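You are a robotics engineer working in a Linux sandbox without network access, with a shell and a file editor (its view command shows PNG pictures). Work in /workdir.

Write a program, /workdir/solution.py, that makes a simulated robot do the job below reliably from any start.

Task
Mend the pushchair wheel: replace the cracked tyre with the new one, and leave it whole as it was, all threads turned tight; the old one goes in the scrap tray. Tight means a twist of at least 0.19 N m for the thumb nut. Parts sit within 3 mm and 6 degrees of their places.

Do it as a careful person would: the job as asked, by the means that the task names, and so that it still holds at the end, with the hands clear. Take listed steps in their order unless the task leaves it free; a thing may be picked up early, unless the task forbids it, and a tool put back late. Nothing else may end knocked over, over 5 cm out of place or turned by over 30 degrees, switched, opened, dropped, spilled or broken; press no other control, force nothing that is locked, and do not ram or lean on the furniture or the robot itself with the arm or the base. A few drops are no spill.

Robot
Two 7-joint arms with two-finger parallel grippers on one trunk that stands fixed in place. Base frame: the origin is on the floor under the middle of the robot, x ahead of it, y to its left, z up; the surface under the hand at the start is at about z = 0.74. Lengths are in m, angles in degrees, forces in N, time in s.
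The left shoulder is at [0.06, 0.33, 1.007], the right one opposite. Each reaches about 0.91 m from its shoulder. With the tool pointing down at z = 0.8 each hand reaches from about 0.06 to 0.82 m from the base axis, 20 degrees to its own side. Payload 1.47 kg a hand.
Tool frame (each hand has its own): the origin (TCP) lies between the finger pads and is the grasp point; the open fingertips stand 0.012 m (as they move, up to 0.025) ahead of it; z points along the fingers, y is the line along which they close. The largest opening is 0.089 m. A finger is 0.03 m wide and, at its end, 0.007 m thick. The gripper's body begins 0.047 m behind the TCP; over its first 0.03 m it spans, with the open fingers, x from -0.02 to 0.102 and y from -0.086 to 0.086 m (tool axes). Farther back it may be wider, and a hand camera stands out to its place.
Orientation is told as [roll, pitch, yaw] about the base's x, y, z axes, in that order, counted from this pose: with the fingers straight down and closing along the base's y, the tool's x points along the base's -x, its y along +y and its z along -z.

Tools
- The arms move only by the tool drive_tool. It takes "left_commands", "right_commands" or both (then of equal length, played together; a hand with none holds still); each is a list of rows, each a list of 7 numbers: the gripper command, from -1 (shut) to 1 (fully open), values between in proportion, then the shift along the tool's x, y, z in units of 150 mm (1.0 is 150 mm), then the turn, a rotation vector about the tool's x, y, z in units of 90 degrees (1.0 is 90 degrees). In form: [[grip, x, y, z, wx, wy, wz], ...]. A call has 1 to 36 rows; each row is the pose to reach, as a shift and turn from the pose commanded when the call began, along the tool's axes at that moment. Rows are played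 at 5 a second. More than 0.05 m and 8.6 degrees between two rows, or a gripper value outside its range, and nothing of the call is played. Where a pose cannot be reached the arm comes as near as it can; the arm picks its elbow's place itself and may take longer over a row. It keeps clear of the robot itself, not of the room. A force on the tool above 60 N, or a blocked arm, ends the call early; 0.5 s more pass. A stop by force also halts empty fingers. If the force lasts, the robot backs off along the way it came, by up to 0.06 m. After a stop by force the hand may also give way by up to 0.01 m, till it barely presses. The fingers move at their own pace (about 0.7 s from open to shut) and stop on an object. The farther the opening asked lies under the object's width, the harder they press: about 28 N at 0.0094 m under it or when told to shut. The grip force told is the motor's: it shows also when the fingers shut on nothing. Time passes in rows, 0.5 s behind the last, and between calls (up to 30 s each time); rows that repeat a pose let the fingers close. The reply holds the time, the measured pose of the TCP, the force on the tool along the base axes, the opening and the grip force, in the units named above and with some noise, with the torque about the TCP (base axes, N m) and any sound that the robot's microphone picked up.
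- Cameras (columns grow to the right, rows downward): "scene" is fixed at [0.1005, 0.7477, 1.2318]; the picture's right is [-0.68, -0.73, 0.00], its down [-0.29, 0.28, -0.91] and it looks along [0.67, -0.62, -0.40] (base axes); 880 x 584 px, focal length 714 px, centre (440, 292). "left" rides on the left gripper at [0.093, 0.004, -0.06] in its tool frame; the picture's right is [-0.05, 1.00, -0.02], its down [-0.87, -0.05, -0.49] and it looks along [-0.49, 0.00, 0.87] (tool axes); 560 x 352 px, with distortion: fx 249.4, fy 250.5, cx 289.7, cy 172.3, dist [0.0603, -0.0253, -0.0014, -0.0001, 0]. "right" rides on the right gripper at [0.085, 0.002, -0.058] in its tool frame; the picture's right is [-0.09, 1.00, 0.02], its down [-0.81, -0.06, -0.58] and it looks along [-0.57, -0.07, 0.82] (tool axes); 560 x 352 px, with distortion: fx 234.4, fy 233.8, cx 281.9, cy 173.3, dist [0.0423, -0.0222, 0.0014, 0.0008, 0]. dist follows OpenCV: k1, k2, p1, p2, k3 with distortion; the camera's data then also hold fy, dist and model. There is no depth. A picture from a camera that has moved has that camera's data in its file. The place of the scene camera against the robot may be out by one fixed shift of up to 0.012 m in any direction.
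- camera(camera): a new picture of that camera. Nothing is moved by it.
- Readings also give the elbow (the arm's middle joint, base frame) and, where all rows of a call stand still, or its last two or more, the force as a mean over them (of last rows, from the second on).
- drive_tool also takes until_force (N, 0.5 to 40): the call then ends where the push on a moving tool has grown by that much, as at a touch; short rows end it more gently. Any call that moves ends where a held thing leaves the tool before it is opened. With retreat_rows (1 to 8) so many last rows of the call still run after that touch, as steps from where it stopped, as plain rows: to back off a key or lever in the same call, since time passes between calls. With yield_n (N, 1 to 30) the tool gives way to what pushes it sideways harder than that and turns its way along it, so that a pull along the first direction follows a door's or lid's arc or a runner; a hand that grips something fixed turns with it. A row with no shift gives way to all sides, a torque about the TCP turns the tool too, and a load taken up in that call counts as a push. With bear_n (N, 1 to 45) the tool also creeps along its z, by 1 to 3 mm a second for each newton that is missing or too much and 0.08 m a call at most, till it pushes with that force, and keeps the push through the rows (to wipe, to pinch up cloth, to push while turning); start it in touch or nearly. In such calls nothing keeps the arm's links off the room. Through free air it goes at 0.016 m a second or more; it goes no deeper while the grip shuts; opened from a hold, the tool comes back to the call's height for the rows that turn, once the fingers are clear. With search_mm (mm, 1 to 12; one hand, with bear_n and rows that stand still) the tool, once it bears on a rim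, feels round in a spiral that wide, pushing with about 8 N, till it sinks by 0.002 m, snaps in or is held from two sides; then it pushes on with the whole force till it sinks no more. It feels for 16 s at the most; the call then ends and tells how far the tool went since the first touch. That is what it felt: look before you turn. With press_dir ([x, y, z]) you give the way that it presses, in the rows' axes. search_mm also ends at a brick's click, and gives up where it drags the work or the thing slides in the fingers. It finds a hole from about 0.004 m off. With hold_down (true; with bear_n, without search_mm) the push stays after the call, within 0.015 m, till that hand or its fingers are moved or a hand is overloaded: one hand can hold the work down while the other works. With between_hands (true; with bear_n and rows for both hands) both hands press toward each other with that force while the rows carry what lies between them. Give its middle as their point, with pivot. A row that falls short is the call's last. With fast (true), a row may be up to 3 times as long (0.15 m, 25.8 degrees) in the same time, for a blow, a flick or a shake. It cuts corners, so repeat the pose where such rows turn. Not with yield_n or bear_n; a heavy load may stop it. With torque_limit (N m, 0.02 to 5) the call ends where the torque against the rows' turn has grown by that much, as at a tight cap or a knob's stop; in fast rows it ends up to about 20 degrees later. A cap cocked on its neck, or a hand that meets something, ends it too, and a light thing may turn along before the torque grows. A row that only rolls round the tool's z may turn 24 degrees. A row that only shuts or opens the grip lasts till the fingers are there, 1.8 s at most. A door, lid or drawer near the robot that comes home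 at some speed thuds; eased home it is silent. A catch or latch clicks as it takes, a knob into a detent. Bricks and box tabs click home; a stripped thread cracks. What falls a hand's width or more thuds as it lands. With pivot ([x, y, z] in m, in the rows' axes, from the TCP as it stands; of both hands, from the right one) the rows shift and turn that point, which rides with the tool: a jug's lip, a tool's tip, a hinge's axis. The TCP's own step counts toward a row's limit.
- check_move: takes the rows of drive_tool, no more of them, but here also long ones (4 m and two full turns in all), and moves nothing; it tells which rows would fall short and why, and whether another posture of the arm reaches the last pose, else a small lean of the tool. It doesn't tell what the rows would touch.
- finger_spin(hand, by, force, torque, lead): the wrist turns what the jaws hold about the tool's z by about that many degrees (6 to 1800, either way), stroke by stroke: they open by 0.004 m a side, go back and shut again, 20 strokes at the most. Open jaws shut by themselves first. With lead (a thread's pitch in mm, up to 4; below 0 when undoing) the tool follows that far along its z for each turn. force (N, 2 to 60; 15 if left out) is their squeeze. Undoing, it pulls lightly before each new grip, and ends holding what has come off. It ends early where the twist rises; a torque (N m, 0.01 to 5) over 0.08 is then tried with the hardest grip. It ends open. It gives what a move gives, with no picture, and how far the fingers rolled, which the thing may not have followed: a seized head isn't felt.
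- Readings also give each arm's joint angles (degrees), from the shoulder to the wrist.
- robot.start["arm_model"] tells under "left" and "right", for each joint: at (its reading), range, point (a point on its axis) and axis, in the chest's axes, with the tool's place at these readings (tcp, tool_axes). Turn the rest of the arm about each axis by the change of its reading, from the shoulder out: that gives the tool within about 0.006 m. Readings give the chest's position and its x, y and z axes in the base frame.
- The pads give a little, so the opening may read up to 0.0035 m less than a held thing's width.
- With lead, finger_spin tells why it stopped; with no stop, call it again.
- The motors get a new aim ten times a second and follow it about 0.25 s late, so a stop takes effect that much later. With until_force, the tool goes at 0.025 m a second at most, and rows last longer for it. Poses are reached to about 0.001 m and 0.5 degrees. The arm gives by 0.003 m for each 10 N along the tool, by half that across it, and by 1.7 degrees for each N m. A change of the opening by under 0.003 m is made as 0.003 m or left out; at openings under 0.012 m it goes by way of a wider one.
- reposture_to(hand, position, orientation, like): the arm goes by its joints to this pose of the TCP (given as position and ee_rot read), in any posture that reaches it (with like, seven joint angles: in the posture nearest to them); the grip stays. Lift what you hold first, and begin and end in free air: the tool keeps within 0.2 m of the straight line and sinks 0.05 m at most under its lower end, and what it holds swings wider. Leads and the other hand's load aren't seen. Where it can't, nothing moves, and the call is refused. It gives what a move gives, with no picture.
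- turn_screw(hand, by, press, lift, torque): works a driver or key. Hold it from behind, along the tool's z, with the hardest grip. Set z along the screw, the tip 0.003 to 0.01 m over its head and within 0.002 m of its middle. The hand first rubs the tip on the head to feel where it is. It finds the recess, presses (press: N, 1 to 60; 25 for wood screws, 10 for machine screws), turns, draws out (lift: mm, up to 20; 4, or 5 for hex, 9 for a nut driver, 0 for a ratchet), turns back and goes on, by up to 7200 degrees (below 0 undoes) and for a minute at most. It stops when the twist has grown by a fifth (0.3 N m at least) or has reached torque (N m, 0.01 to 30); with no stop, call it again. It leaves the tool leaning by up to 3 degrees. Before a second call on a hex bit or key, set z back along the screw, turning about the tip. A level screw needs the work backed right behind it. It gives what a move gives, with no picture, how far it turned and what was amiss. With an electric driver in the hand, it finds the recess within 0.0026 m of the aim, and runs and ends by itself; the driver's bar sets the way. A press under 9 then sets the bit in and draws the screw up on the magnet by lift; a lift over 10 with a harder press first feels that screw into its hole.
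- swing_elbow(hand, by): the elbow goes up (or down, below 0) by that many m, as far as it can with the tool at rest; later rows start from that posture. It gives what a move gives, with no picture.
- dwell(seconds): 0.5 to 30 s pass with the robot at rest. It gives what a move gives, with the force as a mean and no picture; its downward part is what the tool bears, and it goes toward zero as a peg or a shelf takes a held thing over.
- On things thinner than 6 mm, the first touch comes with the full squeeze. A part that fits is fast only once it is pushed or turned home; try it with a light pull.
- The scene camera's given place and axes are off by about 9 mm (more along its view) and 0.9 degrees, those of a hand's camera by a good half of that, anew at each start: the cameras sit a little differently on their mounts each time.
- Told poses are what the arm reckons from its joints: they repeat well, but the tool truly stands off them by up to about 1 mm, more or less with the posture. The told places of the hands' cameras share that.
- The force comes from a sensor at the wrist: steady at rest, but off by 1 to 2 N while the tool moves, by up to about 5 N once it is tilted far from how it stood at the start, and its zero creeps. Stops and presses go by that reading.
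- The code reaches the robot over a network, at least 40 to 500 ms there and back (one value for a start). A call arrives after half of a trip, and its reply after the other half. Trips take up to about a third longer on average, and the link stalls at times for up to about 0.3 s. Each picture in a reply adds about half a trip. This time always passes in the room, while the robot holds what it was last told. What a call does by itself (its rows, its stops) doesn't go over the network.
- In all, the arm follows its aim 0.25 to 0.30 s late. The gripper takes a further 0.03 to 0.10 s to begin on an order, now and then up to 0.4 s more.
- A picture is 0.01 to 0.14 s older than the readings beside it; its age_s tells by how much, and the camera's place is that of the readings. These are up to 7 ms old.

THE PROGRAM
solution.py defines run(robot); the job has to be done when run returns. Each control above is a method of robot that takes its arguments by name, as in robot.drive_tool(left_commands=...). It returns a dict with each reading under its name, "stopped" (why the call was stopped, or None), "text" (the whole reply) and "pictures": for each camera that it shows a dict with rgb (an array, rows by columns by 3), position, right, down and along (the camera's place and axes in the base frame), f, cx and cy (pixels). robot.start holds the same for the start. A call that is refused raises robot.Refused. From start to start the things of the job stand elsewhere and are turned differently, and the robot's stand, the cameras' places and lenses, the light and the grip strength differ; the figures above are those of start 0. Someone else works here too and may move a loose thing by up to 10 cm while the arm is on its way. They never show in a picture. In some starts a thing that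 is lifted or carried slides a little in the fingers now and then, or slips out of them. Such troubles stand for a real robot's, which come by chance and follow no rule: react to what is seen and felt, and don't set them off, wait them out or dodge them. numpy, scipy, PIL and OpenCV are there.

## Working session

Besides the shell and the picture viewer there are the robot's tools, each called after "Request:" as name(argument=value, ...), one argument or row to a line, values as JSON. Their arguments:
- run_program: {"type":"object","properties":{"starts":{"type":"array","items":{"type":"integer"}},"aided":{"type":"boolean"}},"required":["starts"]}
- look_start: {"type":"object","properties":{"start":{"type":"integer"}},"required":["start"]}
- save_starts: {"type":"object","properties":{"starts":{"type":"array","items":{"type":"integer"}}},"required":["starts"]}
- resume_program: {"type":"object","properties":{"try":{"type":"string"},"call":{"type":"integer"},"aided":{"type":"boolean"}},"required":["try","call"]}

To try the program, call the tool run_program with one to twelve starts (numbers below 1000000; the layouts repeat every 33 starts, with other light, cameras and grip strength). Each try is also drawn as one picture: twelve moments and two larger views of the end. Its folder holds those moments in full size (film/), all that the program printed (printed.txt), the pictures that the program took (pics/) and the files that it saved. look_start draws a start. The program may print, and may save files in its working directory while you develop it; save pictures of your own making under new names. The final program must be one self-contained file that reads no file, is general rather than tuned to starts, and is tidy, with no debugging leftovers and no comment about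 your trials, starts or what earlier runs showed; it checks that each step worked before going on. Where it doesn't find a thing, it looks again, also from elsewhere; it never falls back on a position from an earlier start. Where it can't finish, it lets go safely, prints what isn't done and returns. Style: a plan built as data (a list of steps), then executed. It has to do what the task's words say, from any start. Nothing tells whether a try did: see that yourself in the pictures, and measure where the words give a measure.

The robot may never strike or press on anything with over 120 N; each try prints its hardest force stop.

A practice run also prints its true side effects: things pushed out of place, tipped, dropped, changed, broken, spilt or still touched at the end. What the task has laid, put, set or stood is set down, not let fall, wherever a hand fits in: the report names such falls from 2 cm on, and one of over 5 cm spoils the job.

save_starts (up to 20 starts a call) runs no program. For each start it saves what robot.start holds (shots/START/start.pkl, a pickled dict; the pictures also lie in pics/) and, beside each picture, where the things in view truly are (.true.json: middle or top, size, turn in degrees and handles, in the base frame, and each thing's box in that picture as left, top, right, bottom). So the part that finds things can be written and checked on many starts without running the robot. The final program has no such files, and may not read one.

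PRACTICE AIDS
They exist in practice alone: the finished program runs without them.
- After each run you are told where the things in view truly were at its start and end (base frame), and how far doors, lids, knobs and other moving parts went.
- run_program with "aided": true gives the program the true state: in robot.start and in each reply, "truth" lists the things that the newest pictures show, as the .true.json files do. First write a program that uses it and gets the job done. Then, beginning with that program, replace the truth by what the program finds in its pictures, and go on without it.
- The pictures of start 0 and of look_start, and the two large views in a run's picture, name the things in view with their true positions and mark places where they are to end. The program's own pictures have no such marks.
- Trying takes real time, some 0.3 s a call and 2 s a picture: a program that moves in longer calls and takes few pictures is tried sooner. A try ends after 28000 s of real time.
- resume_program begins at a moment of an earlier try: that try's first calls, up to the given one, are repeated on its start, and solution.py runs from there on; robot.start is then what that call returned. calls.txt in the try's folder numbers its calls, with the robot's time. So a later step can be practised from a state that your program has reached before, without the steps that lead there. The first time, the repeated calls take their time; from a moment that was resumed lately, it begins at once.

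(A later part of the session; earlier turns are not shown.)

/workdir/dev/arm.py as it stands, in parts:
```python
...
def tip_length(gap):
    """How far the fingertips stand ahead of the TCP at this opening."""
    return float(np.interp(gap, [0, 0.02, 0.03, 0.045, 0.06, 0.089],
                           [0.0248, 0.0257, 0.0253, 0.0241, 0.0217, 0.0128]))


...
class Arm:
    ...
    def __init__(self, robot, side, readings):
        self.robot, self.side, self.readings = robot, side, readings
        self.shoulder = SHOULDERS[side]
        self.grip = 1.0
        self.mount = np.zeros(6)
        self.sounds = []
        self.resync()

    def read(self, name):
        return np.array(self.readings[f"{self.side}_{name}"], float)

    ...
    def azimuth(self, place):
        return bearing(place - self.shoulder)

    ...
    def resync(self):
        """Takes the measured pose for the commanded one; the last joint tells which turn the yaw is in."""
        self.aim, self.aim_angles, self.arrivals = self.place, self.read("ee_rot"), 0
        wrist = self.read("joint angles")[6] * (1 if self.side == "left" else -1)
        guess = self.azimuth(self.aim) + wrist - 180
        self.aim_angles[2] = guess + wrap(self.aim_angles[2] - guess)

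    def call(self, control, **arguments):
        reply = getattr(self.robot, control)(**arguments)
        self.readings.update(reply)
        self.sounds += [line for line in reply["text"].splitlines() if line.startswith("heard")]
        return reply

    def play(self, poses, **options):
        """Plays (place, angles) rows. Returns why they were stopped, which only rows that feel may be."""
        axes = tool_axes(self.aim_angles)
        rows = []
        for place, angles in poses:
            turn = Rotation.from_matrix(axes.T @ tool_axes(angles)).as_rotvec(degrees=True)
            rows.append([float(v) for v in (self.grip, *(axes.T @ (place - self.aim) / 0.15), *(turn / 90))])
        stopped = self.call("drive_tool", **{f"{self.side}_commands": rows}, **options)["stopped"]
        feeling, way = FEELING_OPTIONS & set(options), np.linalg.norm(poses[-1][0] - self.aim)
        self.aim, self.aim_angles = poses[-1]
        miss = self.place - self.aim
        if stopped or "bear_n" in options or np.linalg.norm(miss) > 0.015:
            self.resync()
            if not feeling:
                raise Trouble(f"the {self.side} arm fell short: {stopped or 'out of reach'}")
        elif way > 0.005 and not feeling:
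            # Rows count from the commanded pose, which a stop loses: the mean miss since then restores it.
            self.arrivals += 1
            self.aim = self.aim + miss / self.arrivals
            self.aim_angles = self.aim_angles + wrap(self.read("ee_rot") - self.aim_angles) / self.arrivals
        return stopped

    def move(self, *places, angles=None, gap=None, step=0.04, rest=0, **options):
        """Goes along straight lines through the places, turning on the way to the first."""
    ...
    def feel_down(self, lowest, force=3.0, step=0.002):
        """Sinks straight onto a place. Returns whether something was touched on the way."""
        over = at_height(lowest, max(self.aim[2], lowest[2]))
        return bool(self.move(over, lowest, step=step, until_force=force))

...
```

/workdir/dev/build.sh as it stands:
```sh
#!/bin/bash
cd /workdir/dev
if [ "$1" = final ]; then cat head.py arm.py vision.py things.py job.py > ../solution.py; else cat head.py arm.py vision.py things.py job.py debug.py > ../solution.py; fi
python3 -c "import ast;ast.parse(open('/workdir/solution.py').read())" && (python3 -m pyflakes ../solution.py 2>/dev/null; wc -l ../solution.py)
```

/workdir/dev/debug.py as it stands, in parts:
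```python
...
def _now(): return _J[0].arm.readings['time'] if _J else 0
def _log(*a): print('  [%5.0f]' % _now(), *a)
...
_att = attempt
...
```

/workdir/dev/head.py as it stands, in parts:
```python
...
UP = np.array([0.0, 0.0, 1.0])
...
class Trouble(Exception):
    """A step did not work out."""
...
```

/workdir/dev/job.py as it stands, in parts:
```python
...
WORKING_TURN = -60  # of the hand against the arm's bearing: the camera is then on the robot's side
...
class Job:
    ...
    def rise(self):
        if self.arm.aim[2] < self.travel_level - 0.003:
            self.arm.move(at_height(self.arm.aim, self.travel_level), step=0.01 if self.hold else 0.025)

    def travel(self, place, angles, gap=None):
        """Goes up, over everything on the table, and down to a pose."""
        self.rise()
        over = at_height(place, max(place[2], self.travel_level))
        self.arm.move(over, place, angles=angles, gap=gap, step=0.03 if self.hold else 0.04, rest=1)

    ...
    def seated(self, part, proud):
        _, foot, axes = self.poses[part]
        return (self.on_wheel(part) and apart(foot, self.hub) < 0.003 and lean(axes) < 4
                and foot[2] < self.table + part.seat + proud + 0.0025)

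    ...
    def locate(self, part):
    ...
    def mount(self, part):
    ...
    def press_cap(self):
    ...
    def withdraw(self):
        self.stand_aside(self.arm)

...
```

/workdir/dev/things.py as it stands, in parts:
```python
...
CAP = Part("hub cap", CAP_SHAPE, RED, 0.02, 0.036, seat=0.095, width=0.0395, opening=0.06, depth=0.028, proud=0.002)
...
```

```bash
cd /workdir/dev && cat job.py
```

```text
# ---------------------------------------------------------------- the work

TOLD_TABLE = 0.74
TRAVEL_HEIGHT = 0.185
WORKING_TURN = -60  # of the hand against the arm's bearing: the camera is then on the robot's side
SURE = 0.58  # the share of a contour that has to lie on edges
ROUGH = [0.01, 0.01, 0.01, 0, 0, 0]  # the slack of a first fit
TIGHT = 0.3  # N m
UNSURE_LEVELS = (-0.016, -0.008, 0.0, 0.008, 0.016)  # to try while the table and the cameras are not measured

Hold = namedtuple("Hold", "part foot axes")  # in the tool's axes


class Job:
    """What is known of the work, and the skills that the plan calls. Each step may be begun again."""

    def __init__(self, robot):
        self.robot = robot
        readings = dict(robot.start)
        self.arms = [Arm(robot, side, readings) for side in SHOULDERS]
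        self.main = self.arm = self.arms[0]
        self.hub = np.array([0.55, 0.0, TOLD_TABLE])  # where the axle meets the table
        self.map = self.tray = self.hold = self.spokes = None
        self.poses = {}

    # ------------------------------------------------------------ getting about

    @property
    def table(self):
        return self.hub[2]

    @property
    def travel_level(self):
        hanging = self.hold.foot[2] + AXLE_TOP + 0.013 if self.hold else 0.0
        return self.table + max(TRAVEL_HEIGHT, hanging)

    def partner(self, arm):
        return next(other for other in self.arms if other is not arm)

    def reaches(self, arm, part, foot):
        return arm.spare_reach(foot, self.table + TRAVEL_HEIGHT) + part.offset > 0.008

    def rise(self):
        if self.arm.aim[2] < self.travel_level - 0.003:
            self.arm.move(at_height(self.arm.aim, self.travel_level), step=0.01 if self.hold else 0.025)

    def travel(self, place, angles, gap=None):
        """Goes up, over everything on the table, and down to a pose."""
        self.rise()
        over = at_height(place, max(place[2], self.travel_level))
        self.arm.move(over, place, angles=angles, gap=gap, step=0.03 if self.hold else 0.04, rest=1)

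    def hover(self, place, height, turn, gap=None):
        """Holds the hand over a place, or as near to that as it reaches."""
        place = at_height(place, self.table + height)
        azimuth = self.arm.azimuth(place)
        place += min(self.arm.spare_reach(place, place[2]) - 0.008, 0) * heading(azimuth)
        self.travel(place, [0, 0, azimuth + turn], gap)

    def stand_aside(self, arm):
        self.arm = arm
        self.hover([0.27, self.hub[1] + np.copysign(0.5, arm.shoulder[1])], 0.33, -45)

    def work_with(self, arm):
        if arm is not self.arm:
            self.stand_aside(self.arm)
            self.arm = arm

    def begin_with(self, arm):
        self.stand_aside(self.partner(arm))
        self.main = self.arm = arm

    # ------------------------------------------------------------ looking

    def look(self):
        arm = self.arm
        picture = self.robot.camera(camera=arm.side)["pictures"][arm.side]
        return View(picture, (arm.place, arm.axes, arm.gap), arm.mount)

    def views_of(self, place, height, spread, first_turn=WORKING_TURN):
        """Pictures of a place, each from somewhere else."""
        for turn, aside, higher in ((first_turn, 0, 0), (-20, 1, 0), (-110, -1, 0), (-10, 0, 0.08)):
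            self.hover(place + [0, aside * spread, 0], height + higher, turn)
            yield self.look()

    def on_wheel(self, part):
        foot = self.poses[part].foot
        return apart(foot, self.hub) < 0.015 and foot[2] > self.table + 0.03

    def seated(self, part, proud):
        _, foot, axes = self.poses[part]
        return (self.on_wheel(part) and apart(foot, self.hub) < 0.003 and lean(axes) < 4
                and foot[2] < self.table + part.seat + proud + 0.0025)

    def in_tray(self, places, margin):
        return np.abs((places - self.tray.foot) @ self.tray.axes)[..., :2].max(-1) < 0.1 - margin

    def spot_on_axle(self, view, part):
        feet = self.hub + np.arange(part.seat - 0.002, part.entry + 0.004, 0.001)[:, None] * UP
        shape = replace(part.shape, drums=[*part.shape.drums, (0.0056, 0, AXLE_TOP - part.seat)])
        if not part.offset:
            return search(view, shape, part.colour, feet, [0.0003, 0.0003, 0.005, 0.01, 0.01, 0])
        attitudes = [UPRIGHT] + [turned(0.1 * axis) for axis in ring(1.0, 0.0, 8)]
        return search(view, shape, part.colour, feet, [0.003, 0.003, 0.005, 0.1, 0.1, 0], attitudes)

    def spot_on_table(self, view, part, middle, reach):
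        feet = level_grid(at_height(middle, self.table), reach, 0.002)
        feet = feet[(apart(feet, self.hub) > 0.05) & ~self.map.cluttered(feet)]
        feet[self.in_tray(feet, 0.0), 2] += TRAY_FLOOR
        for other, pose in self.poses.items():
            if other is not part and other.shape is part.shape:
                feet = feet[apart(feet, pose.foot) > part.radius]
        return search(view, part.shape, part.colour, feet, [0.005, 0.005, 0.0003, 0, 0, 0])

    def spot(self, view, part, reach):
        """Looks for a part on the axle and round its last place, and notes where it is. Returns whether seen."""
        last = self.poses[part]
        seen = self.spot_on_table(view, part, last.foot, reach)
        if not any(other.shape is part.shape and self.on_wheel(other) for other in self.poses if other is not part):
            seen = best_of([seen, self.spot_on_axle(view, part)])
        if seen.share < SURE:
            return False
        self.poses[part] = seen._replace(axes=seen.axes @ turned(np.radians(bearing(last.axes[:, 0])) * UP))
        return True

    def locate(self, part):
        for reach, height in ((0.13, TRAVEL_HEIGHT), (0.4, 0.26)):
            for view in self.views_of(self.poses[part].foot, height, reach / 2):
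                if self.spot(view, part, reach):
                    if part is RIM:
                        self.note_spokes(view)
                    return
        raise Trouble(f"the {part.name} is not to be seen")

    def note_spokes(self, view):
        pose = self.poses[RIM]
        turn = wrap(spoke_angle([view], pose.foot) - self.spokes - bearing(pose.axes[:, 0]), 60)
        self.poses[RIM] = pose._replace(axes=pose.axes @ turned(np.radians(turn) * UP))

    def spot_tray(self, view, middle, reach):
        attitudes = [turned(np.radians(angle) * UP) for angle in range(0, 90, 5)]
        feet = level_grid(at_height(middle, self.table), reach, 0.004)
        if self.hold:
            view.tyre_in_hand = self.held_pose()
        slack = [0.01, 0.01, 0.001 if self.arm.mount.any() else 0.01, 0, 0, 0.1]
        seen = search(view, TRAY_SHAPE, ORANGE, feet, slack, attitudes)
        if seen.share > SURE + 0.1:
            self.tray = seen._replace(foot=at_height(seen.foot, self.table))
        return seen.share > SURE + 0.1

    def locate_tray(self):
        if not any(self.spot_tray(view, self.tray.foot, 0.15) for view in self.views_of(self.tray.foot, 0.24, 0.1)):
            raise Trouble("the scrap tray is not to be seen")

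    def calibrate(self, shape, colour, crisp_shape, foot):
        """Sees a round thing from all sides, which tells both its foot and how the camera sits on the hand."""
        views = []
        for height, turns in ((0.215, (-40, -160, -280)), (0.16, (-280, -160, -40))):
            for turn in turns:
                place = at_height(foot, self.table + height)
                place += min(self.arm.spare_reach(place, place[2]) - 0.008, 0) * heading(self.arm.azimuth(foot))
                self.arm.move(place, angles=[0, 0, self.arm.azimuth(foot) + turn], gap=FULL_GAP, rest=2)
                views.append(self.look())
        feet = level_grid(foot, 0.03, 0.0015, np.arange(-0.016, 0.017, 0.004))
        sightings = [search(view, shape, colour, feet, ROUGH) for view in views]
        if sum(seen.share > 0.5 for seen in sightings) < 4:
            raise Trouble("the hand's camera does not show the work clearly")
        start = at_height(np.mean([seen.foot for seen in sightings if seen.share > 0.5], axis=0), foot[2])
        numbers, share = match_contours(views, crisp_shape, lambda n: (start + [n[0], n[1], 0], UPRIGHT),
                                        [0.01] * 2 + [0.005] * 3 + [0.01] * 3, (12, 8, 5, 3, 2, 1.5, 1.5),
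                                        mount_of=lambda n: n[2:])
        if share < SURE:
            raise Trouble("the hand camera's pictures do not agree")
        self.arm.mount = numbers[2:]
        return start + [numbers[0], numbers[1], 0], views

    # ------------------------------------------------------------ making room

    def obstacles(self, but=None):
        """Upright drums round all that stands on the table, as rows of x, y, top and radius."""
        drums = [(*(self.hub + top * UP), radius) for top, radius in ((0.015, 0.088), (0.08, 0.074), (0.131, 0.02))]
        drums += [(*(self.tray.foot + self.tray.axes @ point), 0.003) for point in TRAY_SHAPE.points]
        drums += [(*(pose.foot + part.height * UP), part.radius) for part, pose in self.poses.items()
                  if part is not but and not self.on_wheel(part)]
        return np.array(drums + [(*point, 0.006) for point in self.map.clutter])

    def roomiest(self, part, foot, holds):
        """The hold and the yaw that leave the hand most room when the part is at this foot."""
        drums, underside, options = self.obstacles(but=part), hand_underside(part.opening), []
        drums = drums[apart(drums, foot) < 0.3]
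        for hold in holds:
            for turn in range(-350, 0, 10):
                yaw = self.arm.azimuth(foot) + turn
                axes = tool_axes([0, 0, yaw])
                place = foot - axes @ hold.foot
                points = (place + underside @ axes.T)[:, None]
                room = np.maximum(apart(points, drums) - drums[:, 3], points[..., 2] - drums[:, 2]).min(1, initial=1)
                spare = self.arm.spare_reach(place, self.travel_level)
                cost = 1e4 * (np.maximum(0.015 - room, 0) ** 2).sum() + 1e4 * max(0.006 - spare, 0)
                options.append((cost - 10 * spare + abs(turn - WORKING_TURN) / 200, hold, yaw))
        return min(options, key=lambda option: option[0])[1:]

    def free_spot(self, radius, arms, but=None):
        """A bare place near the wheel, well within reach, with room for the fingers round it."""
        cells, drums = self.map.cells, self.obstacles(but)
        usable = (self.map.room > radius) & (apart(cells, self.hub) < 0.4) & ~self.in_tray(cells, 0.0)
        cells, room = cells[usable], self.map.room[usable]
        room = np.minimum(room + 0.015, (apart(cells[:, None], drums) - drums[:, 3]).min(1)) - radius
        spare = np.min([arm.spare_reach(cells, self.table + TRAVEL_HEIGHT) for arm in arms], axis=0)
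        far = apart(cells, self.hub)
        merit = 8 * np.minimum(room, 0.05) + 2 * np.minimum(spare, 0.11) - np.abs(far - 0.16)
        merit[(room < 0.012) | (spare < -radius / 2)] = -np.inf
        if not np.isfinite(merit).any():
            raise Trouble("there is no room on the table")
        return at_height(cells[merit.argmax()], self.table)

    # ------------------------------------------------------------ handling

    def held_pose(self):
        return self.arm.place + self.arm.axes @ self.hold.foot, self.arm.axes @ self.hold.axes

    def hand_pose(self, foot, yaw):
        """Where the hand has to be for the held part to stand upright at this foot."""
        x, y, z = TOOL_DOWN @ self.hold.axes[:, 2]
        tilt = np.clip(np.degrees([np.arctan2(y, z), -np.arctan2(x, np.hypot(y, z))]), -20, 20)
        return foot - tool_axes([*tilt, yaw]) @ self.hold.foot, [*tilt, yaw]

    def gripping(self, part):
        return self.arm.gap > 0.35 * part.width and self.arm.read("finger_force") > 5

    def require_grip(self):
        if not self.gripping(self.hold.part):
            raise Trouble(f"the {self.hold.part.name} has slipped out of the fingers")

    def check_hold(self):
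        """Sees how the part sits in the fingers now. Returns whether that could be made out."""
        self.require_grip()
        part, view, frame = self.hold.part, self.look(), self.arm.axes
        foot, axes = self.held_pose()
        slack = [0.004, 0.001, 0.004, 0.1, 0.1, 0] if part.offset else [0.0007, 0.0002, 0.004, 0.01, 0.04, 0]
        seen = fit_pose(view, part.shape, foot, axes, slack, frame)
        if seen.share < 0.8:
            shifts = [(x, 0, z) for x in np.arange(-0.01, 0.011, 0.001) for z in np.arange(-0.01, 0.017, 0.001)]
            attitudes = [turned(np.radians(angle) * frame[:, 1]) @ axes for angle in range(-30, 31, 5)]
            slid = search(view, part.shape, part.colour, foot + np.array(shifts) @ frame.T, slack, attitudes, frame)
            seen = slid if slid.share > seen.share + 0.08 else seen
        if seen.share > 0.45:
            self.hold = Hold(part, (seen.foot - self.arm.place) @ frame, frame.T @ seen.axes)
        return seen.share > 0.45

    def pick(self, part):
        """Takes a part from where it was last seen, looking again on the way down, and lifts it."""
        arm, foot = self.arm, self.poses[part].foot
        holds = [Hold(part, np.array([0, side, part.depth]), None) for side in {part.offset, -part.offset}]
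        hold, yaw = self.roomiest(part, foot, holds)
        reach_in = tool_axes([0, 0, yaw]) @ hold.foot
        clear = part.height + 0.01 + tip_length(part.opening) - part.depth
        self.travel(foot - reach_in + clear * UP, [0, 0, yaw], part.opening)
        if not self.spot(self.look(), part, 0.13) or np.linalg.norm(self.poses[part].foot - foot) > 0.005:
            raise Trouble(f"the {part.name} is no longer where it was")
        foot = self.poses[part].foot
        if self.on_wheel(part) and self.seated(part, 0.0):
            foot = self.hub + part.seat * UP
        if arm.feel_down(foot - reach_in, 4, step=0.004) and arm.place[2] > foot[2] + part.depth + 0.003:
            raise Trouble(f"the fingers met something on the way to the {part.name}")
        if fit_pose(self.look(), part.shape, foot, self.poses[part].axes, [0.002] * 3 + [0] * 3).share < 0.4:
            raise Trouble(f"the {part.name} is not between the fingers")
        in_hand = (foot - arm.place) @ arm.axes
        if part is NUT and self.on_wheel(NUT):
            self.unscrew()
        else:
            arm.move(gap=0)
        if not self.gripping(part) or abs(arm.gap - part.width) > 0.005:
            raise Trouble(f"the fingers did not get hold of the {part.name}")
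        in_hand[1] = np.copysign(part.offset and 0.06, hold.foot[1])
        self.hold = Hold(part, in_hand, arm.axes.T @ self.poses[part].axes)
        if not self.on_wheel(part) and apart(foot, self.hub) < part.radius + 0.075:
            lifted = arm.aim + 0.005 * UP
            arm.move(lifted, lifted + 0.02 * heading(bearing(foot - self.hub)), step=0.005)
        self.rise()
        self.check_hold()

    def follow_nut(self, ahead=0.0):
        """Sets the open fingers level with the nut, wherever it stands on its thread."""
        seen = self.spot_on_axle(self.look(), NUT)
        if seen.share > SURE:
            self.poses[NUT] = seen
        self.arm.move(at_height(self.hub, self.poses[NUT].foot[2] + NUT.depth + ahead),
                      angles=[0, 0, self.arm.yaw], gap=NUT.opening, step=0.005)

    def unscrew(self):
        for _ in range(8):
            if "come off" in self.arm.spin(by=-1800, force=40, lead=-THREAD_PITCH_MM):
                return
            self.follow_nut(ahead=0.003)
        raise Trouble("the thumb nut does not come off")

    def release(self):
        part = self.hold.part
        self.poses[part] = Sighting(1.0, *self.held_pose())
        self.arm.move(gap=self.arm.gap + 0.014)
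        self.hold = None
        self.rise()

    def carry(self, foot, yaw):
        """Brings the held part over a place. Returns whether its hold could be made out there."""
        place, angles = self.hand_pose(foot, yaw)
        self.travel(at_height(place, self.travel_level), angles)
        return self.check_hold()

    def lower(self, foot, yaw):
        place, angles = self.hand_pose(foot, yaw)
        self.arm.move(at_height(place, self.arm.aim[2]), place, angles=angles, step=0.02, rest=1)

    def set_down(self, foot, watch=lambda: None):
        """Stands the held part on a free place; watch looks at that place on the way down."""
        part = self.hold.part
        yaw = self.roomiest(part, foot, [self.hold])[1]
        self.carry(foot, yaw)
        watch()
        self.lower(foot + 0.035 * UP, yaw)
        watch()
        known = self.check_hold()
        touched = self.arm.feel_down(self.hand_pose(foot, yaw)[0] - 0.012 * UP)
        self.require_grip()
        if not touched or (known and self.held_pose()[0][2] > foot[2] + 0.01):
            raise Trouble(f"the {part.name} did not come to rest where it should")
        self.release()

    def park(self, *also_for):
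        part = self.hold.part
        self.set_down(self.free_spot(part.radius, [self.arm, *also_for], but=part))
        self.locate(part)

    def take(self, part, carrier):
        """Gets a part into this arm's hand; one out of its reach is handed over by way of the table."""
        if self.hold and self.arm is not carrier:
            self.park(carrier)
        if not self.hold and not self.reaches(carrier, part, self.poses[part].foot) or (
                not self.hold and carrier is not self.main and self.on_wheel(part)):
            self.pick_with(self.partner(carrier), part)
            self.park(carrier)
        if not self.hold:
            self.pick_with(carrier, part)

    def pick_with(self, arm, part):
        if not self.reaches(arm, part, self.poses[part].foot):
            raise Trouble(f"the {part.name} is out of reach")
        if arm is not self.arm:
            self.work_with(arm)
            if not arm.mount.any():
                self.hover(self.poses[part].foot, 0.215, -40)
                self.calibrate(part.shape, part.colour, part.shape, self.poses[part].foot)
            self.locate(part)
        self.pick(part)

    def put_on(self):
        """Slides the held part over the axle, turned as it was, and feels for the way in if it catches."""
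        arm, part = self.arm, self.hold.part
        seat = self.hub + (part.seat + part.proud) * UP
        yaw = self.roomiest(part, seat, [self.hold])[1]
        if part in (RIM, SPACER, CAP):
            azimuth = arm.azimuth(self.hub)
            turn = wrap(180 - azimuth - bearing((TOOL_DOWN @ self.hold.axes)[:, 0])) - 180
            yaw = azimuth + np.clip(turn, -355, -5)
        if not self.carry(seat, yaw) or lean(TOOL_DOWN @ self.hold.axes) > 12:
            self.park()
            raise Trouble(f"the {part.name} sat askew in the fingers")
        self.lower(self.hub + (part.entry + 0.008) * UP, yaw)
        self.check_hold()
        home = self.hand_pose(seat, yaw)[0]
        arm.move(at_height(home, arm.aim[2]), angles=self.hand_pose(seat, yaw)[1])
        arm.feel_down(home - 0.005 * UP)
        self.require_grip()
        if arm.place[2] > home[2] + 0.004:
            arm.move(rest=2, bear_n=6, search_mm=5)
            self.require_grip()
        if arm.place[2] > home[2] + 0.004:
            raise Trouble(f"the {part.name} did not slide on")
        self.release()

    # ------------------------------------------------------------ the plan's steps

    def find_wheel(self):
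        def spot_wheel(view):
            return search(view, WHEEL_SHAPE, RED, level_grid(self.hub, 0.55, 0.0025, UNSURE_LEVELS), ROUGH)

        wheel = best_of(spot_wheel(View(picture)) for picture in self.robot.start["pictures"].values())
        for arm in self.arms:
            if wheel.share < SURE:
                self.begin_with(arm)
                ahead = self.hub + [-0.1, arm.shoulder[1] / 2, 0]
                wheel = next((seen for seen in map(spot_wheel, self.views_of(ahead, 0.33, 0.15))
                              if seen.share > SURE), UNSEEN)
        if wheel.share < SURE:
            raise Trouble("the wheel is not to be seen")
        self.hub = at_height(wheel.foot, TOLD_TABLE)
        self.begin_with(min(self.arms, key=lambda arm: apart(arm.shoulder, self.hub)))

    def survey(self):
        """Finds the new tyre, the tray and the bare parts of the table, and the wheel again."""
        views, wheel, tyre = [], UNSEEN, UNSEEN
        feet = level_grid(self.hub, 0.48, 0.003, UNSURE_LEVELS)
        for view in self.views_of(self.hub - 0.18 * heading(self.arm.azimuth(self.hub)), 0.36, 0.18, -10):
            views.append(view)
            wheel = best_of([wheel, search(view, WHEEL_SHAPE, RED, feet[apart(feet, self.hub) < 0.1], ROUGH)])
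            tyre = best_of([tyre, search(view, TYRE_SHAPE, BLACK, feet[apart(feet, self.hub) > 0.1], ROUGH)])
            self.spot_tray(view, self.hub, 0.5)
            if self.tray and min(wheel.share, tyre.share) > SURE:
                self.hub, self.poses[NEW_TYRE] = at_height(wheel.foot, self.table), tyre
                known = [(self.hub, 0.11), (tyre.foot, 0.1), (self.tray.foot, 0.165)]
                self.map = TableMap(views[0], self.hub, known)
                return
        raise Trouble("the wheel, the new tyre and the scrap tray are not all to be seen")

    def feel_table(self):
        spot = self.free_spot(0.02, [self.arm]) + tip_length(0) * UP
        self.travel(spot + 0.03 * UP, [0, 0, self.arm.azimuth(spot) + WORKING_TURN], gap=0)
        heights = []
        for _ in range(2):
            if not self.arm.feel_down(spot - 0.03 * UP):
                raise Trouble("the fingers did not meet the table")
            heights.append(self.arm.place[2] - tip_length(0))
            self.arm.move(self.arm.aim + 0.008 * UP)
        if np.ptp(heights) > 0.0015:
            raise Trouble("two touches of the table disagree")
        self.hub = at_height(self.hub, np.mean(heights))
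        self.poses[NEW_TYRE] = self.poses[NEW_TYRE]._replace(foot=at_height(self.poses[NEW_TYRE].foot, self.table))

    def measure_axle(self):
        self.hover(self.hub, 0.215, -40)
        self.hub, views = self.calibrate(WHEEL_SHAPE, RED, FLANGE_SHAPE, self.hub)
        self.spokes = spoke_angle(views, self.hub + RIM.seat * UP)
        for part in (CAP, NUT, SPACER, RIM, OLD_TYRE):
            self.poses[part] = Sighting(1.0, self.hub + part.seat * UP, UPRIGHT)

    def set_aside(self, part):
        if not self.hold:
            self.locate(part)
            if not self.on_wheel(part):
                return
            self.pick(part)
        self.park()

    def scrap(self, part):
        def scrapped():
            self.locate(part)
            return self.in_tray(self.poses[part].foot, 0.065)

        def watch_tray():
            if self.spot_tray(self.look(), goal, 0.13) and apart(self.tray.foot, goal) > 0.012:
                raise Trouble("the scrap tray is no longer where it was")

        if not self.hold:
            self.locate_tray()
            if scrapped():
                return
        carriers = [arm for arm in (self.main, self.partner(self.main)) if self.reaches(arm, part, self.tray.foot)]
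        if not carriers:
            raise Trouble("the scrap tray is out of reach")
        self.take(part, carriers[0])
        self.locate_tray()
        goal = at_height(self.tray.foot, self.table + TRAY_FLOOR)
        self.set_down(goal, watch_tray)
        self.locate_tray()
        if not scrapped():
            raise Trouble(f"the {part.name} does not lie in the tray")

    def mount(self, part):
        if not self.hold:
            self.work_with(self.main)
            self.locate(part)
            if self.seated(part, part.proud):
                return
        self.take(part, self.main)
        self.put_on()
        self.locate(part)
        if not self.seated(part, part.proud):
            raise Trouble(f"the {part.name} does not sit in its place")

    def tighten(self):
        arm = self.arm
        self.mount(NUT)
        angles = [0, 0, arm.azimuth(self.hub) + WORKING_TURN]
        self.travel(at_height(self.hub, self.poses[NUT].foot[2] + NUT.depth), angles, NUT.opening)
        for _ in range(8):
            stopped = arm.spin(by=1800, force=20, lead=THREAD_PITCH_MM, torque=TIGHT)
            self.follow_nut()
            if "twist" in stopped:
                break
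        if not self.seated(NUT, 0.0):
            self.set_aside(NUT)
            raise Trouble("the thumb nut did not run down to its seat")
        arm.move(angles=angles, rest=1)
        slack = arm.read("wrist_torque")[2]
        arm.move(gap=0)
        for _ in range(15):
            arm.move(angles=arm.aim_angles - [0, 0, 0.4])
            if arm.read("wrist_torque")[2] - slack > 0.85 * TIGHT:
                arm.move(gap=NUT.opening)
                return self.rise()
        raise Trouble("the thumb nut does not resist a twist yet")

    def press_cap(self):
        arm = self.arm
        self.mount(CAP)
        top = self.hub + (CAP.seat + CAP.height + tip_length(0)) * UP
        for force in (28, 40):
            arm.move(gap=0)
            self.travel(top + 0.008 * UP, [0, 0, arm.azimuth(self.hub) + WORKING_TURN])
            arm.feel_down(top - 0.02 * UP, force, step=0.001)
            self.rise()
            if arm.sounds and "snap" in arm.sounds[-1]:
                break
        else:
            raise Trouble("the hub cap did not snap home")
        arm.move(gap=CAP.opening)
        self.locate(CAP)
        if not self.seated(CAP, 0.0):
            raise Trouble("the hub cap does not sit in its place")

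    def withdraw(self):
        self.stand_aside(self.arm)

    # ------------------------------------------------------------ after a trouble

    def recover(self):
        """Keeps a part that is still held, else opens the fingers, and lifts the hand clear."""
        if self.hold and not self.gripping(self.hold.part):
            self.poses[self.hold.part] = Sighting(0.0, *self.held_pose())
            self.hold = None
        if not self.hold:
            self.arm.move(gap=max(self.arm.gap + 0.012, 0.04))
        self.rise()

    def let_go(self):
        if self.hold:
            self.set_down(self.free_spot(self.hold.part.radius, [self.arm], but=self.hold.part))
        self.withdraw()


# ---------------------------------------------------------------- the plan

PLAN = [
    ("find the wheel", Job.find_wheel),
    ("look over the table", Job.survey),
    ("feel the table's height", Job.feel_table),
    ("measure where the axle is", Job.measure_axle),
    ("pull the hub cap off", Job.set_aside, CAP),
    ("unscrew the thumb nut", Job.set_aside, NUT),
    ("take the spacer off", Job.set_aside, SPACER),
    ("take the outer rim off", Job.set_aside, RIM),
    ("put the cracked tyre in the scrap tray", Job.scrap, OLD_TYRE),
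    ("fit the new tyre", Job.mount, NEW_TYRE),
    ("fit the outer rim", Job.mount, RIM),
    ("fit the spacer", Job.mount, SPACER),
    ("fit the thumb nut and turn it tight", Job.tighten),
    ("fit the hub cap and press it home", Job.press_cap),
    ("take the hands clear", Job.withdraw),
]
TRIES = 5


def attempt(job, title, action, *arguments):
    """Runs one action. Returns whether it worked."""
    try:
        action(job, *arguments)
        return True
    except (Trouble, job.robot.Refused) as trouble:
        print(f"Trying to {title}: {trouble}")
        return False


def run(robot):
    job = Job(robot)
    for number, step in enumerate(PLAN):
        for _ in range(TRIES):
            if attempt(job, *step):
                break
            attempt(job, "lift the hand clear", Job.recover)
        else:
            attempt(job, "let go", Job.let_go)
            print("Not done:", "; ".join(title for title, *_ in PLAN[number:]))
            return
    print("The wheel is mended, and the cracked tyre lies in the scrap tray.")
```

```bash
cd /workdir/dev && cat debug.py; ls /workdir/runs; ls /workdir/runs/013_start6 | head -30; tail -c 5000 /workdir/runs/013_start6/printed.txt
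```

```text
# ---------------------------------------------------------------- DEBUG (not in the final file)
import pickle as _pickle, traceback as _tb
np.set_printoptions(suppress=True, precision=1, linewidth=200)
_T = {}; _N = [0]; _J = []; _LAST = [None]
_NAME = {'spacer': 'axle spacer'}
def _now(): return _J[0].arm.readings['time'] if _J else 0
def _log(*a): print('  [%5.0f]' % _now(), *a)
def _true(part):
    t = _T.get(_NAME.get(part.name, part.name))
    return (np.array(t['centre']) - part.height / 2 * UP, t) if t else (None, None)
def _terr(part, foot):
    f, t = _true(part)
    return '' if f is None else 'err %s tilt %s yaw %s' % ((foot - f) * 1000, t['tilt'], t['yaw'])
def _look(self):
    arm = self.arm
    r = self.robot.camera(camera=arm.side)
    for t in r.get('truth') or []: _T[t['name']] = t
    pic = r['pictures'][arm.side]
    tag = [f.name for f in _tb.extract_stack() if f.name not in ('_look', 'w', '<genexpr>', 'views_of')][-1]
    _pickle.dump({'tag': tag, 'cam': arm.side, 'pic': pic, 'place': arm.place, 'axes': arm.axes, 'gap': arm.gap, 'truth': dict(_T), 'z0': self.table,
                  'hub': self.hub, 'mount': arm.mount, 'hold': self.hold and (self.hold.part.name, self.hold.foot, self.hold.axes)}, open('v%03d_%s.pkl' % (_N[0], tag), 'wb'))
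    _N[0] += 1
    return View(pic, (arm.place, arm.axes, arm.gap), arm.mount)
Job.look = _look
def _after(cls, name, fn):
    old = getattr(cls, name)
    def w(self, *a, **k):
        r = old(self, *a, **k); fn(self, r, *a, **k); return r
    setattr(cls, name, w)
def _init(self, r, robot):
    _J.append(self)
    for t in robot.start.get('truth') or []: _T[t['name']] = t
_after(Job, '__init__', _init)
def _call(self, r, control, **k):
    ex = [x for x in r['text'].split('\n') if x and not x.startswith(('left_', 'right_', 'time', 'chest', 'truth')) and 'joints allow' not in x]
    if control != 'drive_tool' or 'bear_n' in k or [x for x in ex if 'push on the tool' not in x and 'grew' not in x and not x.startswith('stopped in row')]:
        _log(control, [q for q in k if 'commands' not in q], ex, 'p', (self.place - _J[0].hub) * 1000, 'yaw %.0f' % self.yaw, 'F', self.read('contact_force'), 'gap %.1f' % (self.gap * 1000))
_after(Arm, 'call', _call)
_after(Arm, 'feel_down', lambda s, r, low, *a, **k: _log('feel', r, 'rel', (s.place - low) * 1000, 'h %.1f' % (1000 * (s.place[2] - _J[0].table)), 'F', s.read('contact_force'), 'gap %.1f' % (s.gap * 1000)))
_after(Job, 'spot', lambda s, r, v, p, reach: _log('v%03d' % (_N[0] - 1), 'spot', p.name, r, '%.2f' % s.poses[p].share, (s.poses[p].foot - s.hub) * 1000, 'lean %.1f yaw %.1f' % (lean(s.poses[p].axes), bearing(s.poses[p].axes[:, 0])), _terr(p, s.poses[p].foot)))
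_after(Job, 'spot_tray', lambda s, r, *a: _log('v%03d' % (_N[0] - 1), 'tray', r, s.tray and ('%.2f' % s.tray.share, (s.tray.foot - s.hub) * 1000, 'scrap' in _T and (s.tray.foot - _T['scrap']['top'])[:2] * 1000)))
_fp = fit_pose
def fit_pose(*a, **k):
    r = _fp(*a, **k); _LAST.append(r.share); return r
_ch = Job.check_hold
def _check(s):
    del _LAST[:]; r = _ch(s); x, y, z = TOOL_DOWN @ s.hold.axes[:, 2]
    _log('v%03d' % (_N[0] - 1), 'hold', s.hold.part.name, r, '%.2f/%.2f' % (_LAST[0], max(_LAST)), s.hold.foot * 1000, 'lean', np.degrees([y, x]), 'gap %.1f' % (s.arm.gap * 1000), _terr(s.hold.part, s.held_pose()[0]))
    return r
Job.check_hold = _check
_after(Job, 'roomiest', lambda s, r, p, f, h: _log('roomiest', p.name, (f - s.hub) * 1000, 'turn %.0f' % (r[1] - s.arm.azimuth(f)), 'side', np.sign(r[0].foot[1]) if p.offset else ''))
_after(Job, 'calibrate', lambda s, r, *a: _log('cal', s.arm.side, r[0] * 1000, s.arm.mount[:3] * 1000, np.degrees(s.arm.mount[3:]), 'hub cap' in _T and (r[0] - [*_T['hub cap']['centre'][:2], _T['new tyre']['foot_top_z'][0]]) * 1000))
def _map(s, r):
    n = 101; im = np.clip(s.map.room * 3000, 0, 255).reshape(n, n); im = np.dstack([im] * 3).astype(np.uint8)
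    im.reshape(-1, 3)[s.map.cluttered(s.map.cells + 0.001)] = (0, 0, 255); cv2.imwrite('map.png', cv2.resize(im[::-1, ::-1], None, fx=3, fy=3, interpolation=cv2.INTER_NEAREST))
_after(Job, 'survey', _map)
_after(Job, 'tighten', lambda s, r: _log('tight done'))
_mv = Arm.move
def _move(s, *p, **k):
    if k.get('gap') == NUT.opening and not p and s.grip < -0.9: _log('twist at release', s.read('wrist_torque') * 100)
    return _mv(s, *p, **k)
Arm.move = _move
_att = attempt
def attempt(job, title, action, *a):
    print('==', title, '%.0f' % _now())
    return _att(job, title, getattr(Job, action.__name__, action) if action.__name__ != 'w' else action, *a)
003_start0
004_start0
005_start0
006_start0
007_start0
008_start0
009_start21
009_start6
010_start6
011_start6
012_start6
013_start6
calls.txt
film
film.png
map.png
pics
printed.txt
solution.py
v000_survey.pkl
v001_calibrate.pkl
v002_calibrate.pkl
v003_calibrate.pkl
v004_calibrate.pkl
v005_calibrate.pkl
v006_calibrate.pkl
v007_locate.pkl
v008_pick.pkl
v009_pick.pkl
v010_check_hold.pkl
v011_check_hold.pkl
v012_check_hold.pkl
v013_locate.pkl
v014_locate.pkl
v015_pick.pkl
v016_pick.pkl
v017_follow_nut.pkl
v018_follow_nut.pkl
v019_follow_nut.pkl
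v020_check_hold.pkl
v021_check_hold.pkl
v022_check_hold.pkl
rel [ 0.  -0.   4.8] h 120.0 F [0.2 0.8 1.1] gap 21.6
  [  490] v070 spot spacer True 0.83 [ 0.1  0.  92.5] lean 0.1 yaw 0.0 err [ 0.2 -0.5  0.2] tilt 0 yaw -87.0
== fit the thumb nut and turn it tight 490
  [  492] v071 spot thumb nut True 0.98 [-151.3  -44.7   -0. ] lean 0.0 yaw -8.9 err [-0.2 -1.2 -0.3] tilt 0 yaw 135.0
  [  492] roomiest thumb nut [-151.3  -44.7   -0. ] turn -10 side 
  [  496] v072 spot thumb nut True 0.99 [-151.7  -44.1    0. ] lean 0.0 yaw -8.9 err [-0.6 -0.7 -0.2] tilt 0 yaw 135.0
  [  498] feel False rel [0.4 0.1 0.6] h 27.7 F [0.3 0.5 0.6] gap 44.4
  [  504] v074 hold thumb nut True 0.99/0.99 [ 0.2 -0.1 27.9] lean [-0.3 -0.3] gap 29.6 err [ 0.  -0.5 -1.2] tilt 0 yaw 135.0
  [  504] roomiest thumb nut [  0.   0. 111.] turn -60 side 
  [  506] v075 hold thumb nut True 0.98/0.98 [ 0.3 -0.  27.5] lean [-0.2 -0.3] gap 29.6 err [-0.1  0.2 -1.2] tilt 0 yaw 94.0
  [  508] v076 hold thumb nut True 0.99/0.99 [ 0.4 -0.  27.6] lean [-0.3 -0.3] gap 29.6 err [-0.4 -0.1 -0.9] tilt 0 yaw 94.0
  [  512] feel True rel [-0.6  0.1  4.8] h 138.4 F [0.1 0.7 0.6] gap 29.6
  [  516] v077 spot thumb nut True 0.82 [ -0.1   0.1 110.7] lean 0.1 yaw -50.1 err [ 0.  -0.5 -0.5] tilt 0 yaw 93.0
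  [  581] finger_spin ['hand', 'by', 'force', 'lead', 'torque'] ['fingers rolled: 1190.0', 'strokes: 7'] p [ -0.8   0.3 133.7] yaw -77 F [0.3 0.3 0.7] gap 44.4
  [  642] finger_spin ['hand', 'by', 'force', 'lead', 'torque'] ['fingers rolled: 900.0', 'strokes: 6'] p [ -0.3   0.7 130.5] yaw -367 F [0.2 0.2 0.4] gap 44.4
  [  666] finger_spin ['hand', 'by', 'force', 'lead', 'torque'] ['fingers rolled: 85.0', 'strokes: 3', 'stopped: the twist at the wrist rose to the torque asked for'] p [ -0.3  -0.6 129.6] yaw -367 F [-0.1  0.2  0.6] gap 42.3
  [  677] twist at release [-3.  4. 30.]
  [  680] tight done
== fit the hub cap and press it home 680
  [  682] v081 spot hub cap True 0.93 [-151.5   45.5   -0.1] lean 0.0 yaw 19.8 err [ 0.6 -1.1 -1.3] tilt 0 yaw -62.0
  [  682] roomiest hub cap [-151.5   45.5   -0.1] turn -40 side 
  [  684] v082 spot hub cap True 0.94 [-151.8   45.7   -0.1] lean 0.0 yaw 19.8 err [ 0.3 -0.8 -1.4] tilt 0 yaw -62.0
  [  687] feel False rel [-0.5 -0.7 -0.1] h 27.8 F [-0.1  0.1  0.6] gap 60.4
Trying to fit the hub cap and press it home: the left arm fell short: stopped in row 14 (left hand): the held thing left the tool; the commanded pose is now the measured one
== lift the hand clear 692
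== fit the hub cap and press it home 694
  [  696] v084 spot hub cap False 0.00 [-152.2   45.9  128.8] lean 0.1 yaw 19.9 err [-138.1 -103.6  127.5] tilt 0 yaw -40.0
  [  699] v085 spot hub cap True 0.93 [-12.4 148.9   0. ] lean 0.0 yaw 19.9 err [ 1.7 -0.7 -1.2] tilt 0 yaw -40.0
  [  699] roomiest hub cap [-12.4 148.9   0. ] turn -60 side 
  [  702] v086 spot hub cap True 0.93 [-14.  149.7  -0. ] lean 0.0 yaw 19.9 err [ 0.1  0.1 -1.3] tilt 0 yaw -40.0
  [  705] feel False rel [-0.1 -0.1 -0.2] h 27.8 F [0.  0.1 0.6] gap 60.0
  [  711] v088 hold hub cap True 0.93/0.93 [ 0.3 -0.2 28.3] lean [-0.2  0.2] gap 39.6 err [-0.9 -0.1 -1.1] tilt 0 yaw -40.0
  [  711] roomiest hub cap [ 0.  0. 97.] turn -60 side 
  [  713] v089 hold hub cap True 0.86/0.86 [ 0.4 -0.1 27.8] lean [-0.1  0.1] gap 39.6 err [-0.4  0.5 -0.5] tilt 0 yaw -60.0
  [  715] v090 hold hub cap True 0.83/0.83 [ 0.4 -0.1 28.2] lean [-0.1  0.1] gap 39.6 err [-0.1 -0.1 -0.9] tilt 0 yaw -60.0
  [  721] feel True rel [-0.   0.1  3.8] h 124.0 F [-0.2  0.3  0.8] gap 39.6
  [  725] v091 spot hub cap True 0.89 [ 0.1 -0.3 95.9] lean 0.0 yaw -0.2 err [ 0.2 -0.8 -0.3] tilt 0 yaw -60.0
  [  734] drive_tool ['until_force'] ['heard: snap'] p [  0.4  -0.1 155.5] yaw -77 F [-12.1   3.5  24.8] gap 0.0
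  [  734] feel False rel [ 0.4 -0.1 19.7] h 155.5 F [-12.1   3.5  24.8] gap 0.0
Trying to fit the hub cap and press it home: the left arm fell short: out of reach
== lift the hand clear 735
== fit the hub cap and press it home 737
  [  739] v092 spot hub cap True 0.92 [-0.1 -0.3 94.2] lean 0.2 yaw -0.2 err [ 0.  -0.8 -1.1] tilt 0 yaw -60.0
  [  748] feel False rel [ 1.  -0.2 19.9] h 155.7 F [-11.8   3.4  24.9] gap 0.0
Trying to fit the hub cap and press it home: the left arm fell short: out of reach
== lift the hand clear 749
== fit the hub cap and press it home 751
  [  753] v093 spot hub cap True 0.90 [-0.  -0.2 94.6] lean 0.1 yaw -0.2 err [ 0.1 -0.8 -0.7] tilt 0 yaw -60.0
  [  762] feel False rel [ 0.5 -0.  19.8] h 155.6 F [-10.3   2.8  23.7] gap 0.0
Trying to fit the hub cap and press it home: the left arm fell short: out of reach
== lift the hand clear 763
== fit the hub cap and press it home 765
  [  767] v094 spot hub cap True 0.93 [-0.1 -0.1 94.1] lean 0.1 yaw -0.2 err [-0.  -0.7 -1.2] tilt 0 yaw -60.0
  [  777] feel True rel [ 0.3  0.1 19.9] h 155.7 F [-0.8  0.7  2.7] gap 0.0
  [  780] v095 spot hub cap True 0.91 [ 0.1 -0.2 94.4] lean 0.1 yaw -0.2 err [ 0.2 -0.8 -0.8] tilt 0 yaw -60.0
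== take the hands clear 780
The wheel is mended, and the cracked tyre lies in the scrap tray.
```

```bash
cd /workdir; cat shots/6/pics/*scene*.true.json 2>/dev/null | head -c 3500; ls shots/6 shots/6/pics; nproc; free -g
```

```text
{"time_s": 0.0, "things": [{"name": "new tyre", "centre": [0.686, 0.392, 0.751], "size": [0.144, 0.144, 0.03], "yaw": 28.0, "tilt": 0, "foot_top_z": [0.736, 0.766], "box": [159, 463, 313, 563]}, {"name": "outer rim", "centre": [0.71, 0.136, 0.812], "size": [0.11, 0.11, 0.032], "yaw": -82.0, "tilt": 0, "foot_top_z": [0.796, 0.828], "box": [369, 354, 463, 393]}, {"name": "hub cap", "centre": [0.71, 0.136, 0.849], "size": [0.04, 0.04, 0.036], "yaw": -82.0, "tilt": 0, "foot_top_z": [0.831, 0.867], "box": [398, 324, 433, 364]}, {"name": "cracked tyre", "centre": [0.71, 0.136, 0.795], "size": [0.144, 0.144, 0.03], "yaw": -82.0, "tilt": 0, "foot_top_z": [0.78, 0.81], "box": [355, 359, 477, 420]}, {"name": "scrap", "top": [0.655, -0.113, 0.74], "size": [0.194, 0.194], "yaw": -111.0}, {"name": "scrap tray", "centre": [0.655, -0.113, 0.75], "size": [0.2, 0.2, 0.028], "yaw": -111.0, "tilt": 0, "foot_top_z": [0.736, 0.764], "box": [486, 334, 682, 424]}]}shots/6:
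pics
start.pkl

shots/6/pics:
000_left.json
000_left.png
000_left.true.json
000_right.json
000_right.png
000_right.true.json
000_scene.json
000_scene.png
000_scene.true.json
2
               total        used        free      shared  buff/cache   available
Mem:               3           0           3           0           0           3
Swap:              0           0           0
```

```bash
cd /workdir/dev && python3 - <<'EOF'
import re
s=open('arm.py').read()
old=s[s.index("        if stopped or \"bear_n\" in options"):s.index("        elif way > 0.005")]
new='''        if stopped or "bear_n" in options or (not feeling and np.linalg.norm(miss) > 0.015):
            self.resync()
            if not feeling:
                raise Trouble(f"the {self.side} arm did not arrive: {stopped or 'the place is out of reach'}")
'''
s=s.replace(old,new)
open('arm.py','w').write(s)

s=open('job.py').read()
old=s[s.index("    def press_cap(self):"):s.index("    def withdraw(self):")]
new='''    def press_cap(self):
        arm = self.arm
        self.mount(CAP)
        top = self.hub + (CAP.seat + CAP.height + tip_length(0)) * UP
        for force in (30, 44):
            if not arm.last_heard("snap"):
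                self.travel(top + 0.01 * UP, [0, 0, arm.azimuth(self.hub) + WORKING_TURN], gap=0)
                if arm.feel_down(top - 0.008 * UP):
                    arm.move(rest=12, bear_n=force)
                self.rise()
        arm.move(gap=CAP.opening)
        self.locate(CAP)
        if not arm.last_heard("snap") or not self.seated(CAP, 0.0):
            raise Trouble("the hub cap did not snap home")

'''
s=s.replace(old,new)
open('job.py','w').write(s)

s=open('arm.py').read()
s=s.replace('''        self.sounds = []
''','''        self.sound = ""
''')
s=s.replace('''        self.sounds += [line for line in reply["text"].splitlines() if line.startswith("heard")]
        return reply
''','''        self.sound = next((line for line in reply["text"].splitlines() if line.startswith("heard")), self.sound)
        return reply

    def last_heard(self, sound):
        return sound in self.sound
''')
open('arm.py','w').write(s)

s=open('debug.py').read()
s=s.replace("def _log(*a): print('  [%5.0f]' % _now(), *a)","def _log(*a):\n    with open('log.txt', 'a') as f: print('  [%5.0f]' % _now(), *a, file=f)")
s=s.replace('''    print('==', title, '%.0f' % _now())
    return _att(job, title, getattr(Job, action.__name__, action) if action.__name__ != 'w' else action, *a)''','''    _log('==', title)
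    def act(job, *a):
        try: (getattr(Job, action.__name__, action) if action.__name__ != 'w' else action)(job, *a)
        except BaseException as e:
            _log('TROUBLE', repr(e), [f.name for f in _tb.extract_tb(e.__traceback__) if f.name not in ('w', 'act')]); raise
    return _att(job, title, act, *a)''')
open('debug.py','w').write(s)
EOF
./build.sh; du -sh /workdir/runs/013_start6; df -h /workdir | tail -1
```

```text
1198 ../solution.py
87M	/workdir/runs/013_start6
/dev/vda        252G  1.9G   80G   3% /
```

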